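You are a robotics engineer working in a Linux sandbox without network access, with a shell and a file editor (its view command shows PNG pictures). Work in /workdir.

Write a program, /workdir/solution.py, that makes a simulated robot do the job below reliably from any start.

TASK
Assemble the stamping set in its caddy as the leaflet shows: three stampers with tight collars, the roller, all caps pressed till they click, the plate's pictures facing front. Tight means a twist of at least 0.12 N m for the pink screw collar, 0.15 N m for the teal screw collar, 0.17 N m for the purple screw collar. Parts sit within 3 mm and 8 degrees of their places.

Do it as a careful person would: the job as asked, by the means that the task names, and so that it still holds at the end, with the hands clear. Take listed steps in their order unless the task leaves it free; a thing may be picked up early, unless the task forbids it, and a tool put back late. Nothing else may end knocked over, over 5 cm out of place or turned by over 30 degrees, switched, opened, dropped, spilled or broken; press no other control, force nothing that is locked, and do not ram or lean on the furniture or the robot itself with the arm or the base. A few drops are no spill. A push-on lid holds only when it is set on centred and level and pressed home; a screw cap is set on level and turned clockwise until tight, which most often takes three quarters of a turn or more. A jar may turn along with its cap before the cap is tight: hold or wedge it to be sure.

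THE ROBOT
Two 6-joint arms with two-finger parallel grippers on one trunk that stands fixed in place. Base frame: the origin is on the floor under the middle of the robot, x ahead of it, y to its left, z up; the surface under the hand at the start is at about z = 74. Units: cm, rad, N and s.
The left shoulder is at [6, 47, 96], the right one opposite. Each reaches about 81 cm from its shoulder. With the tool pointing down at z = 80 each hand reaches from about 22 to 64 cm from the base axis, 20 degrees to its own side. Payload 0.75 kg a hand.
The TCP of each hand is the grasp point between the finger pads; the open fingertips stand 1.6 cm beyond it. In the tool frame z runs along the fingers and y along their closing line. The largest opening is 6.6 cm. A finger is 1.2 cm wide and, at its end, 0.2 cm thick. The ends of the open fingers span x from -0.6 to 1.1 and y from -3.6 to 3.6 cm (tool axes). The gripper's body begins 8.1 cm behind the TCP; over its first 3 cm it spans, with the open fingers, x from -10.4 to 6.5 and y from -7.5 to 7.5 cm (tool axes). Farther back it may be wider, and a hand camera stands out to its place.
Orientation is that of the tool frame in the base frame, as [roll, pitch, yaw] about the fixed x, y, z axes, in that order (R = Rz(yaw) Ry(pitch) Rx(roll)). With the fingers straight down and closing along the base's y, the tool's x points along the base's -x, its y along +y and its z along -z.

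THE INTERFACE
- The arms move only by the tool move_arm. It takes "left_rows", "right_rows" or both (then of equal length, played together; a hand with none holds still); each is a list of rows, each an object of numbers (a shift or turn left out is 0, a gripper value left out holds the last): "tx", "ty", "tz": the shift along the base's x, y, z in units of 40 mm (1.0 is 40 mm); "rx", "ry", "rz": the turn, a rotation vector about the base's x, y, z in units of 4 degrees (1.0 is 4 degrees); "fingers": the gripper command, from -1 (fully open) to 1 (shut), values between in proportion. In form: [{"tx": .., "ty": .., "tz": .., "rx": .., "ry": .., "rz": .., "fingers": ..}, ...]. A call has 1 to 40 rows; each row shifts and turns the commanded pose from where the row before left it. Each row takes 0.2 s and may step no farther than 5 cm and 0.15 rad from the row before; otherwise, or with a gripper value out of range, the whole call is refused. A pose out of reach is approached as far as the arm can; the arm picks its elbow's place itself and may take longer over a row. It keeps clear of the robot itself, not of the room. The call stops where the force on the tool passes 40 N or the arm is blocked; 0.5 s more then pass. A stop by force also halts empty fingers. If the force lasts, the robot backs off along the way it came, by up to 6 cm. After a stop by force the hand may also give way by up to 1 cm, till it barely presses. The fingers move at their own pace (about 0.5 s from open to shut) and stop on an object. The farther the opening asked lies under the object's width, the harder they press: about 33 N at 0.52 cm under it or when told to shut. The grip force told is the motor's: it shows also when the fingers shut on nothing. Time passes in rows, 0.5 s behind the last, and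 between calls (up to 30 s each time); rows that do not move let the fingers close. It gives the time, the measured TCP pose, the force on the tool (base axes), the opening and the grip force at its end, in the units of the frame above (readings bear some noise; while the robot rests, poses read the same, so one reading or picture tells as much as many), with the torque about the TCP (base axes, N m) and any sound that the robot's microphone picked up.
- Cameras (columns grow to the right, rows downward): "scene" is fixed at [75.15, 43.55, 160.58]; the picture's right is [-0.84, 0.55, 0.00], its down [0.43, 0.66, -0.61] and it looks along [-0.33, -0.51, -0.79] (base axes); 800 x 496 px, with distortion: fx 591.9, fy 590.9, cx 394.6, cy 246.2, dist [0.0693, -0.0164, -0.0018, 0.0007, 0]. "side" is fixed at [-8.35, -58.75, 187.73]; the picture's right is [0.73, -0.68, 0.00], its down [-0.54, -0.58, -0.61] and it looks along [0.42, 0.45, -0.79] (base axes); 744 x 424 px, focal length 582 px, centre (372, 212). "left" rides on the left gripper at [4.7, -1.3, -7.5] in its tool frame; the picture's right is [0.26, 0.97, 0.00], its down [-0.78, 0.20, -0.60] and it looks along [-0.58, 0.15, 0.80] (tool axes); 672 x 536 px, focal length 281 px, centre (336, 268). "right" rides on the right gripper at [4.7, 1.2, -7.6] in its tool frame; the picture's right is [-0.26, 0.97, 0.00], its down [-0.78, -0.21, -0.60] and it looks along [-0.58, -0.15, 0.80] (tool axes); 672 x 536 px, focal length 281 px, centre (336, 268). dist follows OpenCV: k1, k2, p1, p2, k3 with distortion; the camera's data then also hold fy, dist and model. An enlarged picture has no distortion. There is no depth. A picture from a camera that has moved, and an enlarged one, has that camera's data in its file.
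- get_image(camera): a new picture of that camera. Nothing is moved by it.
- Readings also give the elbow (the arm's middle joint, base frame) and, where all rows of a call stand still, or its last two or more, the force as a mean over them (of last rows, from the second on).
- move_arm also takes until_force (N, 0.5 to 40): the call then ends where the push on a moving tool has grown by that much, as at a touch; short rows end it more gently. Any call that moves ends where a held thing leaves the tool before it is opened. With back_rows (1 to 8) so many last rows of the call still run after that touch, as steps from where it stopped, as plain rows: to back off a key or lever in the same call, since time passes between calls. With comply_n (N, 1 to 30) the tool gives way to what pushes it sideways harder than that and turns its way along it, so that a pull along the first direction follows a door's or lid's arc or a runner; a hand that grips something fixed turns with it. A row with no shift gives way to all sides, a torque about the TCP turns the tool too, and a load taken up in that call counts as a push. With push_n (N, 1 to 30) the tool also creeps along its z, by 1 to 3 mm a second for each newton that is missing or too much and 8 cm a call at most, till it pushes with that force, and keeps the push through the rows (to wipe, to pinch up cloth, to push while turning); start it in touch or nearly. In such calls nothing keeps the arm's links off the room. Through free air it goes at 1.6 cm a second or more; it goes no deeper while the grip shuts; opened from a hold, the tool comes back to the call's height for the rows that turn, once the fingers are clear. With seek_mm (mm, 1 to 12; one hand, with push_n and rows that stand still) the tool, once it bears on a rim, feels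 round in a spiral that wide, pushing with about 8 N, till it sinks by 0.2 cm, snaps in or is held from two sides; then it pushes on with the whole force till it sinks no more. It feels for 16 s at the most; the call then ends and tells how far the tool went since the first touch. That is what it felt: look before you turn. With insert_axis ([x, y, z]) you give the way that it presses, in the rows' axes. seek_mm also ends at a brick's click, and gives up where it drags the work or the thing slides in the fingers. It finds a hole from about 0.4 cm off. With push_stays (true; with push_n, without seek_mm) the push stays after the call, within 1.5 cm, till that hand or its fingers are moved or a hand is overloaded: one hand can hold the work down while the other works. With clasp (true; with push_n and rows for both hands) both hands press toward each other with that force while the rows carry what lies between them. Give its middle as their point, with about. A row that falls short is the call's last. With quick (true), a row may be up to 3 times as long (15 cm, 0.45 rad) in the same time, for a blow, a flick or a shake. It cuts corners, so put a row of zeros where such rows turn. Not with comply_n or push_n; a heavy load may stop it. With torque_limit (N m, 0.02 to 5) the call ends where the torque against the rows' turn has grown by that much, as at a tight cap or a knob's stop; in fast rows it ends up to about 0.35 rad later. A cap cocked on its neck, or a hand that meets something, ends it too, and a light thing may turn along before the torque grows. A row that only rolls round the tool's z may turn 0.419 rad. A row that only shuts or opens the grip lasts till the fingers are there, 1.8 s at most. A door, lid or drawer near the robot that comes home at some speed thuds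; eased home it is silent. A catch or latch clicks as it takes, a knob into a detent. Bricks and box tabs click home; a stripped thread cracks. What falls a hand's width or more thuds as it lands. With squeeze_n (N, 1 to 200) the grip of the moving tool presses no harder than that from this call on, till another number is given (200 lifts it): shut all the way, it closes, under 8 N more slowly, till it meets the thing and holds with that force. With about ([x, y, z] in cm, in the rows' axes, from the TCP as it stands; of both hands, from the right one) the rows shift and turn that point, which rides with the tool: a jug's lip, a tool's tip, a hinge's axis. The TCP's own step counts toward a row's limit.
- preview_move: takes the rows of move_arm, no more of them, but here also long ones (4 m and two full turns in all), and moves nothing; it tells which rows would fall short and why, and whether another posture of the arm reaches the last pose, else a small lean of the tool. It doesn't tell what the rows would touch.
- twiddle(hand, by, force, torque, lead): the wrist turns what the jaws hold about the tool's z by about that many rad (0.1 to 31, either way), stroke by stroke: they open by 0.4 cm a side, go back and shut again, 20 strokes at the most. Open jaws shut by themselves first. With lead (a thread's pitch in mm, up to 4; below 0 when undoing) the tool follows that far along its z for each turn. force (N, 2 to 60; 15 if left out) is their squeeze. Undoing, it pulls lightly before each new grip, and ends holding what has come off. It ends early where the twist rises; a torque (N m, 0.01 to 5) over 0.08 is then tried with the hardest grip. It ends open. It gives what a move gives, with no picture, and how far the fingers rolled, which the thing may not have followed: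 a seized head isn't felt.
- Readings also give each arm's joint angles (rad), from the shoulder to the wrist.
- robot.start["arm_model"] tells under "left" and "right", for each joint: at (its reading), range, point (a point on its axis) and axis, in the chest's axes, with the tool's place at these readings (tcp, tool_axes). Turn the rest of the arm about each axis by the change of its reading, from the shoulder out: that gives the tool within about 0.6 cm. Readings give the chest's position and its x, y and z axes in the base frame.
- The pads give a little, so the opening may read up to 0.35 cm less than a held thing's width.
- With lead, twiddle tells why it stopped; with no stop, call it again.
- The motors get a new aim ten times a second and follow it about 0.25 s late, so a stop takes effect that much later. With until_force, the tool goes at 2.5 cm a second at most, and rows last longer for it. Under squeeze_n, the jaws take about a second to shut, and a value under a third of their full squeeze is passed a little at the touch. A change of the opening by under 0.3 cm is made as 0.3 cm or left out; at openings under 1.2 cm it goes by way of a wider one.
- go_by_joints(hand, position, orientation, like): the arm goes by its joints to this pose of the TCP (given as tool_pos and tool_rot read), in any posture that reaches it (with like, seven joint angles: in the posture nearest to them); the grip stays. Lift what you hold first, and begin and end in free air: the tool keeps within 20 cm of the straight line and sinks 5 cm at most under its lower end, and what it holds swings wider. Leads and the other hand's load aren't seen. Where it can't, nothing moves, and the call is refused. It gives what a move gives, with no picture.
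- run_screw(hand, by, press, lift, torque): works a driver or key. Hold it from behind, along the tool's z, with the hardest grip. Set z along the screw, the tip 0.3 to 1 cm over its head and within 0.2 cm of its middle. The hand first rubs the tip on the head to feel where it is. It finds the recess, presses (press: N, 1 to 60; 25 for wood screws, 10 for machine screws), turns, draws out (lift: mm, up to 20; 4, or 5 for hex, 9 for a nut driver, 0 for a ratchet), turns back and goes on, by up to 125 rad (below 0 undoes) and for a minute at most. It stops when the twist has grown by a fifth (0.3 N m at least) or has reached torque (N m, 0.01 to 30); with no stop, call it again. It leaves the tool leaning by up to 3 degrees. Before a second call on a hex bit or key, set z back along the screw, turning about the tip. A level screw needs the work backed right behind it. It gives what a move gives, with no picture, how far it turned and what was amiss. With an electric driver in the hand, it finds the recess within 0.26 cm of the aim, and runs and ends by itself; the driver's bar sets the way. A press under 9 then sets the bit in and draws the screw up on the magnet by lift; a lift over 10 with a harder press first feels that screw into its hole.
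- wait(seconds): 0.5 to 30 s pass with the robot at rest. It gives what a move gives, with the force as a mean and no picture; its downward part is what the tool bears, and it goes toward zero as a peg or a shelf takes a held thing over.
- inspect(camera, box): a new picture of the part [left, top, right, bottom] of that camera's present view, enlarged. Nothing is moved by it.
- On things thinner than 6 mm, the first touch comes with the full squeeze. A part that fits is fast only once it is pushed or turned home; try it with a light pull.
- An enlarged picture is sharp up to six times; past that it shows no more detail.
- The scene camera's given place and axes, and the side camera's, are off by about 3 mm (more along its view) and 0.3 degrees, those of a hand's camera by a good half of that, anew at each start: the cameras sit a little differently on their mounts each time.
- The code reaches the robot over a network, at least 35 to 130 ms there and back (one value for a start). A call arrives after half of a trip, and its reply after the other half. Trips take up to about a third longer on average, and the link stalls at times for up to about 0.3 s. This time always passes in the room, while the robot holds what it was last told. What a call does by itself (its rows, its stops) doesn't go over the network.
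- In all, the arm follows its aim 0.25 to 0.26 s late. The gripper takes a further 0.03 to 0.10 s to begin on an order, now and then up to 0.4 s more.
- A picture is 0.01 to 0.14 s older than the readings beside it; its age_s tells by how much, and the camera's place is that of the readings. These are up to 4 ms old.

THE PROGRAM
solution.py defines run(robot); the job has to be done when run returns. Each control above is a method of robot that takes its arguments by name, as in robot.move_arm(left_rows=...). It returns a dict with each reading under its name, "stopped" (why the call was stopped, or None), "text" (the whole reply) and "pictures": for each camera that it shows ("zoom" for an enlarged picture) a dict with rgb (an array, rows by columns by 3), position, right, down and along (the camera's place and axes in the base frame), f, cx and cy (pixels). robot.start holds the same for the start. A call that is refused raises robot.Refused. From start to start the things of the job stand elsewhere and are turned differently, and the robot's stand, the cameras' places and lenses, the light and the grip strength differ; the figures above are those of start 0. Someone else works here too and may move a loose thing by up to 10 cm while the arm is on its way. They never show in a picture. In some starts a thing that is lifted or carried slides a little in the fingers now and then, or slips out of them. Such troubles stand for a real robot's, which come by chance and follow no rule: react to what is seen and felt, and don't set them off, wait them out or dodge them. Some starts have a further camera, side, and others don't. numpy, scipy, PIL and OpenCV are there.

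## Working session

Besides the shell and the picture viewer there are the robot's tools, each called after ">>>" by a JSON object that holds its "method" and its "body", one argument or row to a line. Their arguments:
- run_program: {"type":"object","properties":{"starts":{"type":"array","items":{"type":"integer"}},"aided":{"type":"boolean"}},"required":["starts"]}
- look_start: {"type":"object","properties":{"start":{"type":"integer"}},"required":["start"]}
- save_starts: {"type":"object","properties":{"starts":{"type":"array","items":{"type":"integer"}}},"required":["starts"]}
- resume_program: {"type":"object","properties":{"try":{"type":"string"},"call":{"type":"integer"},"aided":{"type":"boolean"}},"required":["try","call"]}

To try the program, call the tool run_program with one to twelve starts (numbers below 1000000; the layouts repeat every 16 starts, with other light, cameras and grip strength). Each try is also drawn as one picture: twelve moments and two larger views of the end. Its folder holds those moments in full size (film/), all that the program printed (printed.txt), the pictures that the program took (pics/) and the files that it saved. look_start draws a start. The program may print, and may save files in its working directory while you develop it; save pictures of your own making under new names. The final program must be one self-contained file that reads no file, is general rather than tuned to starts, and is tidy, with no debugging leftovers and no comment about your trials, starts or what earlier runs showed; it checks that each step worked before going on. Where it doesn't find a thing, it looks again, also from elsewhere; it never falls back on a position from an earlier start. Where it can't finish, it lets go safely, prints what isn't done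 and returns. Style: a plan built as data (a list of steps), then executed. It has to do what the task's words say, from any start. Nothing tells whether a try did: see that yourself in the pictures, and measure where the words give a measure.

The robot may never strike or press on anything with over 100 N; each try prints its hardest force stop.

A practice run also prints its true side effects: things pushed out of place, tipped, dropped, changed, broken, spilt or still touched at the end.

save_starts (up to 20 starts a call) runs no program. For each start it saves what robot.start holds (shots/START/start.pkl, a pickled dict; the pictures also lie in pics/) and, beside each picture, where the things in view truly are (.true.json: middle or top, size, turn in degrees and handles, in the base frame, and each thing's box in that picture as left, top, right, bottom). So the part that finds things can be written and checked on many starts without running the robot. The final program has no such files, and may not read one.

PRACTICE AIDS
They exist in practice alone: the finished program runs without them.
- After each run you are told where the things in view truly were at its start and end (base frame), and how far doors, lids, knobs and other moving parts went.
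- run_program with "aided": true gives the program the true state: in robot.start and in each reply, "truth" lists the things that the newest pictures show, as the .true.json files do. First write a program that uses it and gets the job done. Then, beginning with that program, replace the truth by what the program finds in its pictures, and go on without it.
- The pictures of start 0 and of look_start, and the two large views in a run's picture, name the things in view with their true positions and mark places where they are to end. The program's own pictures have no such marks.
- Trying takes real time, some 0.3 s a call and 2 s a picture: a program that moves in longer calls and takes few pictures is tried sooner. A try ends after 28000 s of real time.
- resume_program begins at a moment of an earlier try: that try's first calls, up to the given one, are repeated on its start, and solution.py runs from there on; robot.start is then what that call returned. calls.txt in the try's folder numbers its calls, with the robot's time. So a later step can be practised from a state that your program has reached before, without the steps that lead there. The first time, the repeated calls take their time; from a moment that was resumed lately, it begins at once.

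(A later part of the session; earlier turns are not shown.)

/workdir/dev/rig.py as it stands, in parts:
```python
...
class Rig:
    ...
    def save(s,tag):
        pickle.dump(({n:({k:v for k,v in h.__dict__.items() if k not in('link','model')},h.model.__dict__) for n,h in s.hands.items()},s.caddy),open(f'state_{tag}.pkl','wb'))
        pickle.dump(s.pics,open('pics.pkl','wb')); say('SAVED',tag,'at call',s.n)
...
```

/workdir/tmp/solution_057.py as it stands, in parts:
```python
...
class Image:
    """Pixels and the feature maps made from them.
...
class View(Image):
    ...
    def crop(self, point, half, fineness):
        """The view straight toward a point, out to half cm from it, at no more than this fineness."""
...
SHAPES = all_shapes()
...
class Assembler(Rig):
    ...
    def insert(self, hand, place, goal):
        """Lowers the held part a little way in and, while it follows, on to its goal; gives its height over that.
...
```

```bash
cd /workdir && head -40 runs/058_start3011/printed.txt | cut -c1-420; grep -n "def choose_press" -A40 solution.py
```

```text
time: 1623.6
left_tool_pos: [51.17, 2.58, 85.5]
left_tool_rot: [-3.122, 0.326, 2.386]
left_contact_force: [-4.9, 4.1, 2.2]
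left_moment: [0.21, 0.14, -0.02]
left_width: 0.0
left_grip_force: 18.4
left_joint angles: [0.773, 0.915, 0.0, 0.831, 0.016, 1.072, 0.007]
left_elbow: [25.6, 27.91, 109.59]
right_tool_pos: [14.76, -20.54, 103.78]
right_tool_rot: [3.133, 0.021, -1.848]
right_contact_force: [0.3, -0.8, -0.2]
right_moment: [0.1, -0.05, -0.04]
right_width: 4.64
right_grip_force: 0.0
right_joint angles: [1.244, -0.274, 0.0, 1.937, 0.01, 1.459, -0.051]
right_elbow: [5.19, -49.32, 126.5]
left joints allow a turn about the tool's z of: [2.967, -2.967]
chest position: [-0.01, 0.02, 96.0]
chest axes: [[1.0, 0.0, 0.0001], [0.0, 1.0, 0.0], [-0.0001, 0.0, 1.0]]
stops so far: 1, the hardest at 40 N
stopped in row 3 (left hand): the force on the tool passed its limit at 40 N (the readings are from after the stop); the commanded pose is now the measured one
== start stopped in row 3 (left hand): the force on the tool passed its limit at 40 N (the readings are from after the stop); the commanded pose is now the measured one [51.17, 2.58, 85.5] [-4.9, 4.1, 2.2] []
    [('pink stamper barrel', [51.5, 3.3, 78.2], 1), ('pink screw collar', [51.5, 3.4, 80.8], 1), ('pink dust cap', [51.5, 3.4, 82.3], 1), ('teal dust cap', [51.5, -3.1, 82.1], 0), ('purple dust cap', [51.5, -10.3, 82.1], 0), ('yellow end cap', [51.7, -26.2, 75.4], 0)]
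== up None [51.03, 2.74, 86.7] [-2.1, 2.3, -4.0] []
    [('pink stamper barrel', [51.5, 3.3, 78.2], 0), ('pink screw collar', [51.5, 3.3, 80.8], 0), ('pink dust cap', [51.5, 3.4, 82.3], 0), ('teal dust cap', [51.5, -3.1, 82.1], 0), ('purple dust cap', [51.5, -10.3, 82.1], 0), ('yellow end cap', [51.7, -26.2, 75.4], 0)]
== down 0 None [51.25, 2.52, 86.19] [6.5, -5.7, 0.6] []
    [('pink stamper barrel', [51.5, 3.3, 78.2], 0), ('pink screw collar', [51.5, 3.3, 80.8], 0), ('pink dust cap', [51.5, 3.4, 82.3], 0), ('teal dust cap', [51.5, -3.1, 82.1], 0), ('purple dust cap', [51.5, -10.3, 82.1], 0), ('yellow end cap', [51.7, -26.2, 75.4], 0)]
== down 1 None [51.26, 2.5, 85.71] [4.5, -5.9, 1.8] []
    [('pink stamper barrel', [51.5, 3.3, 78.2], 0), ('pink screw collar', [51.5, 3.3, 80.8], 0), ('pink dust cap', [51.5, 3.4, 82.3], 0), ('teal dust cap', [51.5, -3.1, 82.1], 0), ('purple dust cap', [51.5, -10.3, 82.1], 0), ('yellow end cap', [51.7, -26.2, 75.4], 0)]
== down 2 None [51.41, 2.35, 85.55] [6.6, -5.7, 6.1] []
    [('pink stamper barrel', [51.6, 3.3, 78.2], 2), ('pink screw collar', [51.6, 3.2, 80.8], 2), ('pink dust cap', [51.7, 3.2, 82.3], 2), ('teal dust cap', [51.5, -3.1, 82.1], 0), ('purple dust cap', [51.5, -10.3, 82.1], 0), ('yellow end cap', [51.7, -26.2, 75.4], 0)]
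== down 3 None [51.59, 2.18, 85.54] [8.2, -7.7, 11.3] []
    [('pink stamper barrel', [51.6, 3.2, 78.2], 4), ('pink screw collar', [51.8, 3.1, 80.8], 4), ('pink dust cap', [51.8, 3.1, 82.3], 4), ('teal dust cap', [51.5, -3.1, 82.1], 0), ('purple dust cap', [51.5, -10.3, 82.1], 0), ('yellow end cap', [51.7, -26.2, 75.4], 0)]
== down 4 None [51.73, 2.01, 85.56] [3.2, -3.3, 14.4] []
    [('pink stamper barrel', [51.7, 3.2, 78.2], 6), ('pink screw collar', [51.9, 3.0, 80.8], 6), ('pink dust cap', [52.0, 2.9, 82.3], 6), ('teal dust cap', [51.5, -3.1, 82.1], 0), ('purple dust cap', [51.5, -10.3, 82.1], 0), ('yellow end cap', [51.7, -26.2, 75.4], 0)]
== down 5 None [51.9, 1.79, 85.6] [5.2, -4.7, 19.4] []
    [('pink stamper barrel', [51.7, 3.1, 78.3], 9), ('pink screw collar', [52.0, 2.8, 80.8], 9), ('pink dust cap', [52.1, 2.7, 82.3], 9), ('teal dust cap', [51.5, -3.1, 82.1], 0), ('purple dust cap', [51.5, -10.3, 82.1], 0), ('yellow end cap', [51.7, -26.2, 75.4], 0)]
== down 6 None [52.1, 1.57, 85.6] [0.1, -0.7, 23.2] []
    [('pink stamper barrel', [51.8, 3.0, 78.3], 11), ('pink screw collar', [52.1, 2.7, 80.8], 11), ('pink dust cap', [52.3, 2.5, 82.3], 11), ('teal dust cap', [51.5, -3.1, 82.1], 0), ('purple dust cap', [51.5, -10.3, 82.1], 0), ('yellow end cap', [51.7, -26.2, 75.4], 0)]
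1870:def choose_press(scene, hands, spot, stack, point=FINGERTIP, facing=0.0):
1871-    """The hand and its pose for pressing a spot with the shut fingers; facing weighs the wish to come from the front."""
1872-    options = []
1873-    for hand in hands:
1874-        tools, costs = work_poses(scene, hand, spot + 0.6 * Z, point, 0.0, stack)
1875-        costs += facing * heading(tools[..., :3, 2]) ** 2
1876-        options.append((costs.min(), hand, shift(-0.6 * Z) @ tools[np.unravel_index(costs.argmin(), costs.shape)]))
1877-    cost, *choice = min(options, key=lambda option: option[0])
1878-    if not np.isfinite(cost):
1879-        raise Trouble('no hand has room to press')
1880-    return choice
1881-
1882-
1883-# ---------------------------------------------------------------- moving about and looking
1884-
1885-# Views for a hand: the pad's place in the caddy's frame, and the tool's tilt, roll and swing in degrees.
1886-# They are given for the left hand and mirrored for the right.
1887-CALIBRATION_VIEWS = (((-12, 10, 20), 10, 0, 0), ((-6, 6, 14), 25, -40, 10), ((-8, 12, 13), 10, 50, 0),
1888-                     ((-2, 2, 13), 35, 0, -20), ((-8, 16, 13), 0, -80, 0), ((-10, 0, 13), 20, 40, 0))
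1889-SEARCH_VIEWS = (((-8, 22, 24), 15, -30, 0), ((2, 24, 22), 35, 0, 0), ((-4, 34, 18), 10, 0, 0),
1890-                ((-16, 24, 22), 0, 60, 0), ((-16, 2, 24), 10, 0, 0), ((0, 4, 18), 30, 0, 0))
1891-# A hand parks this far from its shoulder and this high, swung inward by one of these angles.
1892-PARKING_REACH, PARKING_HEIGHT, PARKING_ANGLES = 27.5, 104.0, (71, 20, 0)
1893-TABLE_SPOTS = np.array(list(itertools.product(range(26, 70, 2), range(-44, 36, 2), [TABLE_HEIGHT + 2])))
1894-FIXED_CAMERA_DOUBT, CALIBRATION_DOUBT = np.diag([0.4] * 3 + [0.006] * 3), np.diag([0.6] * 3 + [0.025] * 3)
1895-
1896-
1897-class Rig:
1898-    """The two hands and the cameras in the scene."""
1899-
1900-    def __init__(self, robot):
1901-        self.link = Link(robot)
1902-        self.hands = [Hand(self.link, name) for name in ('left', 'right')]
1903-        self.fixed_cameras = [name for name in ('scene', 'side') if name in robot.start['pictures']]
1904-        self.scene, self.finder, self.fixed_poses, self.gains = None, None, {}, {}
1905-        self.caddy_touched = False
1906-
1907-    def prepare(self):
1908-        """Finds the caddy, calibrates both arms on it and finds the parts."""
1909-        caddy = self.search_caddy()
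1910-        self.scene = Scene(caddy)
```

```bash
cd /workdir && cat > solution.py <<'E'
def show(robot, tag, r):
    print('==', tag, r.get('stopped'), r.get('left_tool_pos'), r.get('left_contact_force'), r.get('left_width'), [l for l in r.get('text', '').splitlines() if l.startswith('heard')])
    t = robot.get_image(camera='left').get('truth', [])
    print('   ', [(x['name'][5:], x['centre'], x['tilt']) for x in t if 'pink' in x['name']])

def run(robot):
    show(robot, 'up', robot.move_arm(left_rows=[{'tz': 0.2}] * 3 + [{}] * 2))
    show(robot, 'open', robot.move_arm(left_rows=[{'fingers': -0.6}] + [{}] * 2))
    show(robot, 'down', robot.move_arm(left_rows=[{'tz': -0.15}] * 6 + [{}] * 2))
    show(robot, 'shut', robot.move_arm(left_rows=[{'fingers': 1}] + [{}] * 6, squeeze_n=10))
    for i in range(4):
        show(robot, f'lift {i}', robot.move_arm(left_rows=[{'tz': 0.08}] * 3 + [{}] * 2))
E
```

```text
(no output)
```

>>> {"method": "resume_program", "body": {
  "try": "057_start3011",
  "call": 1068,
  "aided": true
}}

```text
start 3011: the program ran to its end; ended at 1639 s after 16 calls; force stops 1, the hardest at 40 N; side effects: set cap small is still touched; picture: runs/059_start3011/film.png
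truly, at the start (base frame, cm): pink stamper barrel middle [62.1, 22.0, 77.4], turned -79.0 degrees; small jelly head middle [47.8, 10.1, 76.0], turned 8.0 degrees; teal stamper barrel middle [55.6, 24.1, 77.4], turned 148.0 degrees; medium jelly head middle [44.3, 5.3, 76.0], turned 128.0 degrees; purple stamper barrel middle [35.5, 20.4, 77.4], turned 30.0 degrees; large jelly head middle [35.3, 13.6, 76.0], turned -4.0 degrees; roller handle middle [67.0, -34.7, 79.8], turned 60.0 degrees; refill roll middle [51.9, -33.0, 77.2], turned 138.0 degrees; winter picture plate middle [37.4, -16.5, 77.8], turned -90.0 degrees; pink screw collar middle [59.0, -26.0, 75.6], turned -90.0 degrees; pink dust cap middle [37.5, -32.7, 75.8], turned -93.0 degrees; teal screw collar middle [44.5, -34.5, 75.6], turned -90.0 degrees; teal dust cap middle [37.0, -1.2, 75.8], turned 89.0 degrees; purple screw collar middle [44.5, -26.2, 75.6], turned -90.0 degrees; purple dust cap middle [37.7, 5.0, 75.8], turned -90.0 degrees; yellow end cap middle [51.7, -26.2, 75.4], turned -90.0 degrees
truly, at the end (base frame, cm): pink stamper barrel middle [51.5, 3.3, 80.4], turned -33.0 degrees; teal stamper barrel middle [51.5, -3.1, 78.2], turned -152.0 degrees; purple stamper barrel middle [51.5, -10.3, 78.2], turned 28.0 degrees; roller handle middle [67.0, -34.7, 79.8], turned 60.0 degrees; refill roll middle [51.9, -33.0, 77.2], turned 138.0 degrees; winter picture plate middle [37.5, -16.5, 77.8], turned -90.0 degrees; pink screw collar middle [51.4, 3.4, 83.0], turned -32.0 degrees; pink dust cap middle [51.3, 3.5, 84.5], turned 56.0 degrees; teal screw collar middle [51.5, -3.1, 80.8], turned 15.0 degrees; teal dust cap middle [51.5, -3.1, 82.1], turned 117.0 degrees; purple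 screw collar middle [51.5, -10.3, 80.8], turned -16.0 degrees; purple dust cap middle [51.5, -10.3, 82.1], turned 158.0 degrees; yellow end cap middle [51.7, -26.2, 75.4], turned -90.0 degrees; stamping caddy middle [53.4, -7.0, 75.9], turned -90.0 degrees; grey parts board middle [48.5, -7.0, 75.3], turned -90.0 degrees; stamping set leaflet middle [78.6, -2.1, 87.3], turned -96.0 degrees
== up None [51.02, 2.75, 86.64] [-1.7, 1.9, -4.1] 0.0 []
    [('stamper barrel', [51.5, 3.3, 78.2], 0), ('screw collar', [51.5, 3.3, 80.8], 0), ('dust cap', [51.5, 3.4, 82.3], 0)]
== open None [51.04, 2.75, 86.89] [-4.4, 4.4, -3.4] 5.26 []
    [('stamper barrel', [51.5, 3.3, 78.2], 0), ('screw collar', [51.5, 3.3, 80.8], 0), ('dust cap', [51.5, 3.4, 82.3], 0)]
== down None [51.3, 2.43, 85.03] [0.7, -1.2, 3.3] 5.26 []
    [('stamper barrel', [51.5, 3.3, 78.2], 0), ('screw collar', [51.5, 3.3, 80.8], 0), ('dust cap', [51.5, 3.4, 82.3], 0)]
== shut None [51.22, 2.52, 84.53] [-5.9, 5.3, 0.8] 2.87 []
    [('stamper barrel', [51.5, 3.3, 78.2], 0), ('screw collar', [51.5, 3.3, 80.8], 0), ('dust cap', [51.5, 3.3, 82.3], 0)]
== lift 0 None [51.05, 2.72, 84.71] [-6.8, 6.4, -2.1] 2.87 []
    [('stamper barrel', [51.5, 3.4, 78.4], 2), ('screw collar', [51.4, 3.4, 81.0], 2), ('dust cap', [51.3, 3.5, 82.5], 2)]
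== lift 1 None [51.05, 2.75, 85.32] [-5.3, 5.9, -2.8] 2.87 []
    [('stamper barrel', [51.4, 3.4, 79.0], 3), ('screw collar', [51.4, 3.4, 81.6], 3), ('dust cap', [51.3, 3.5, 83.1], 3)]
== lift 2 None [51.04, 2.73, 85.99] [-2.9, 3.9, -3.4] 2.87 []
    [('stamper barrel', [51.5, 3.3, 79.7], 3), ('screw collar', [51.4, 3.4, 82.3], 3), ('dust cap', [51.3, 3.5, 83.7], 3)]
== lift 3 None [51.07, 2.71, 86.77] [-0.9, 0.4, -4.0] 2.87 []
    [('stamper barrel', [51.5, 3.3, 80.4], 3), ('screw collar', [51.4, 3.4, 83.0], 3), ('dust cap', [51.3, 3.5, 84.5], 3)]
```

```bash
cd /workdir && cp solution.py tmp/probe_pull.py && cp tmp/solution_057.py solution.py && cat runs/059_start3011/printed.txt | cut -c1-300
```

```text
== up None [51.02, 2.75, 86.64] [-1.7, 1.9, -4.1] 0.0 []
    [('stamper barrel', [51.5, 3.3, 78.2], 0), ('screw collar', [51.5, 3.3, 80.8], 0), ('dust cap', [51.5, 3.4, 82.3], 0)]
== open None [51.04, 2.75, 86.89] [-4.4, 4.4, -3.4] 5.26 []
    [('stamper barrel', [51.5, 3.3, 78.2], 0), ('screw collar', [51.5, 3.3, 80.8], 0), ('dust cap', [51.5, 3.4, 82.3], 0)]
== down None [51.3, 2.43, 85.03] [0.7, -1.2, 3.3] 5.26 []
    [('stamper barrel', [51.5, 3.3, 78.2], 0), ('screw collar', [51.5, 3.3, 80.8], 0), ('dust cap', [51.5, 3.4, 82.3], 0)]
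== shut None [51.22, 2.52, 84.53] [-5.9, 5.3, 0.8] 2.87 []
    [('stamper barrel', [51.5, 3.3, 78.2], 0), ('screw collar', [51.5, 3.3, 80.8], 0), ('dust cap', [51.5, 3.3, 82.3], 0)]
== lift 0 None [51.05, 2.72, 84.71] [-6.8, 6.4, -2.1] 2.87 []
    [('stamper barrel', [51.5, 3.4, 78.4], 2), ('screw collar', [51.4, 3.4, 81.0], 2), ('dust cap', [51.3, 3.5, 82.5], 2)]
== lift 1 None [51.05, 2.75, 85.32] [-5.3, 5.9, -2.8] 2.87 []
    [('stamper barrel', [51.4, 3.4, 79.0], 3), ('screw collar', [51.4, 3.4, 81.6], 3), ('dust cap', [51.3, 3.5, 83.1], 3)]
== lift 2 None [51.04, 2.73, 85.99] [-2.9, 3.9, -3.4] 2.87 []
    [('stamper barrel', [51.5, 3.3, 79.7], 3), ('screw collar', [51.4, 3.4, 82.3], 3), ('dust cap', [51.3, 3.5, 83.7], 3)]
== lift 3 None [51.07, 2.71, 86.77] [-0.9, 0.4, -4.0] 2.87 []
    [('stamper barrel', [51.5, 3.3, 80.4], 3), ('screw collar', [51.4, 3.4, 83.0], 3), ('dust cap', [51.3, 3.5, 84.5], 3)]
```

```bash
cd /workdir && cmp solution.py tmp/solution_057.py && cmp solution.py runs/057_start3011/solution.py && echo "final file restored" && python - <<'E'
import re,sys
sys.path.insert(0,'/workdir')
import solution as s
for n in ('pink cap','pink collar'):
    sh=s.SHAPES[n]; print(n,{k:v for k,v in sh.__dict__.items() if isinstance(v,(int,float,str))})
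E
grep -n "'cap'\|'collar'" solution.py | head -12; grep -n -i "open(\|pickle\|truth\|import \|start [0-9]\|trial\|debug" solution.py; python - <<'E'
from PIL import Image, ImageDraw
import glob,os,re
W=Image.new('RGB',(4*480,3*400))
for i in range(12):
    d=f'/workdir/runs/057_start{3000+i}'
    im=Image.open(sorted(glob.glob(d+'/film/*.png'))[-1]).convert('RGB').crop((150,90,450,340)).resize((480,400),Image.LANCZOS)
    ImageDraw.Draw(im).text((5,5),str(3000+i),fill=(255,0,0)); W.paste(im,(480*(i%4),400*(i//4)))
W.save('/workdir/tmp/ends057.png')
E
```

```text
final file restored
pink cap {'kind': 'cap', 'colour': 'pink', 'height': 1.97, 'symmetry': 0.0, 'bore': 0.0, 'radius': np.float64(1.4550000000000003), 'extent': np.float64(1.7570571988412902)}
pink collar {'kind': 'collar', 'colour': 'pink', 'height': 1.6, 'symmetry': 0.0, 'bore': 0.8250000000000001, 'radius': np.float64(1.6200000000000003), 'extent': np.float64(1.8067650649710938)}
798:    return Shape('collar', colour, 1.6, pieces, [(1.57, radius - 0.795, 1), (0.01, radius - 0.28, -1)],
807:    return Shape('cap', colour, height, [body], [(0.02, bore, -1)], grips, (0, 90, 180))
1213:        if straight.score < FAIR_SCORE and shape.kind in ('jelly', 'collar', 'cap'):
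1717:            if self.part.shape.kind in ('collar', 'cap'):
1719:            if self.part.shape.kind == 'collar':
2218:SQUEEZES = {'jelly': 15, 'cap': 20, 'roll': 20}
2221:SETTLES_FROM = {'barrel': 1.25, 'jelly': 0.5, 'collar': 0.65, 'cap': 0.32, 'roll': 1.0, 'plate': 0.6}
2402:        twist = 0.4 * self.room_to_turn(hand, goal) if place.is_seat and hand.part.shape.kind == 'collar' else 0.0
2406:            if twist and reached - height > most_lag and reached > SETTLES_FROM['collar']:
2496:        if place.is_seat and part.shape.kind == 'collar':
2534:            if part.shape.kind == 'cap' and self.clicked(heard):
5:import itertools
6:from collections import Counter
7:from contextlib import contextmanager, suppress
8:from dataclasses import dataclass, field, replace
9:from functools import partial
11:import cv2
12:import numpy as np
13:from scipy.optimize import least_squares
14:from scipy.spatial.transform import Rotation
210:        trials = self.calibration + step * np.eye(len(self.calibration) + 1, len(self.calibration), -1)
211:        poses = self.tool(q[..., None, :], trials) @ self.camera_on_tool(trials)
1095:        trial = placed(amounts)
1096:        sunk = np.clip(floor - apply(trial, shape.points)[:, 2], 0, 2.5)
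1098:        drawn = blurred(silhouette(view, showing, trial), width)
1107:        trials = np.r_[best[None], best + random.standard_normal((60, len(best))) @ spread.T]
1108:        scores = np.array([likeness(amounts, seen, width) - 0.004 * amounts @ amounts for amounts in trials])
1109:        elite = trials[np.argsort(-scores)[:10]]
```

View /workdir/tmp/ends057.png

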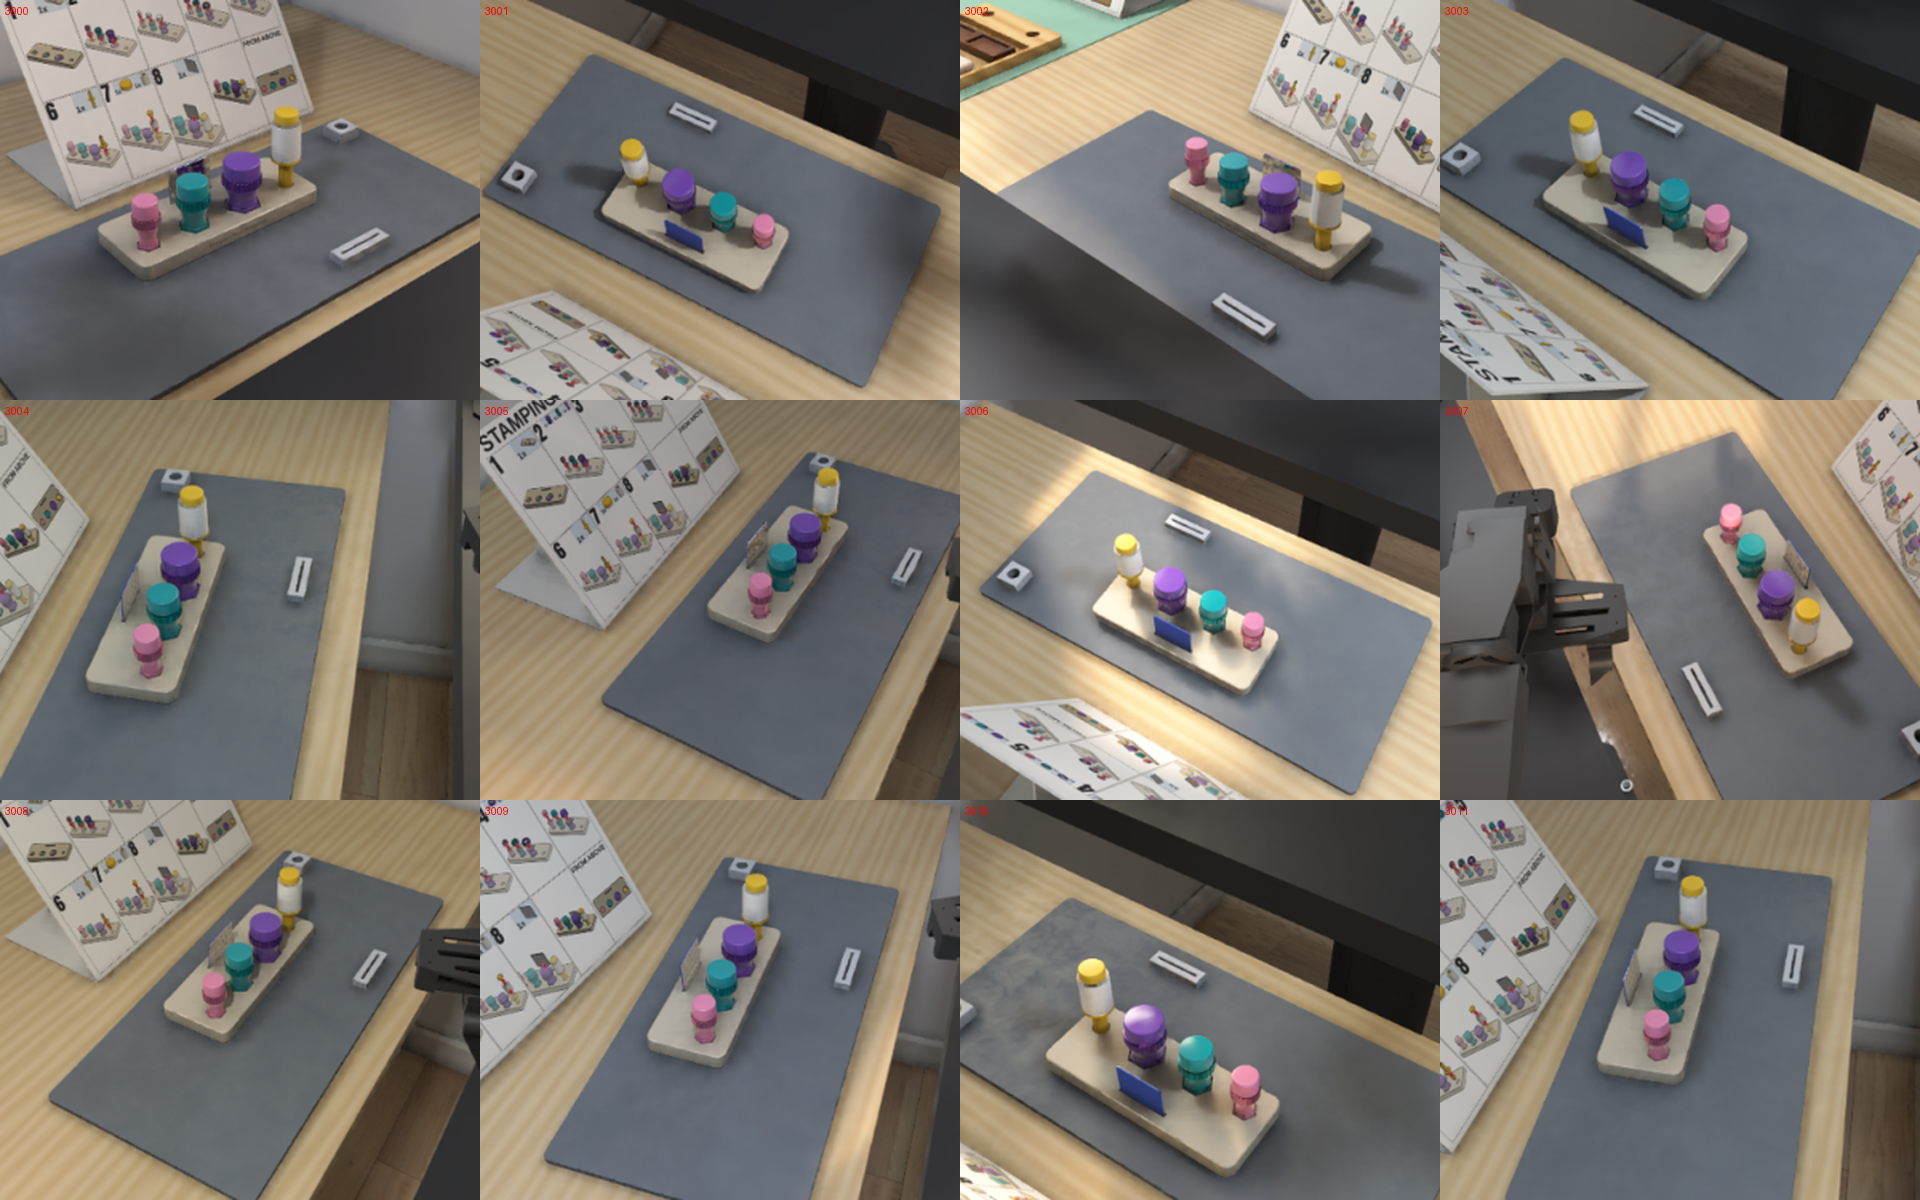

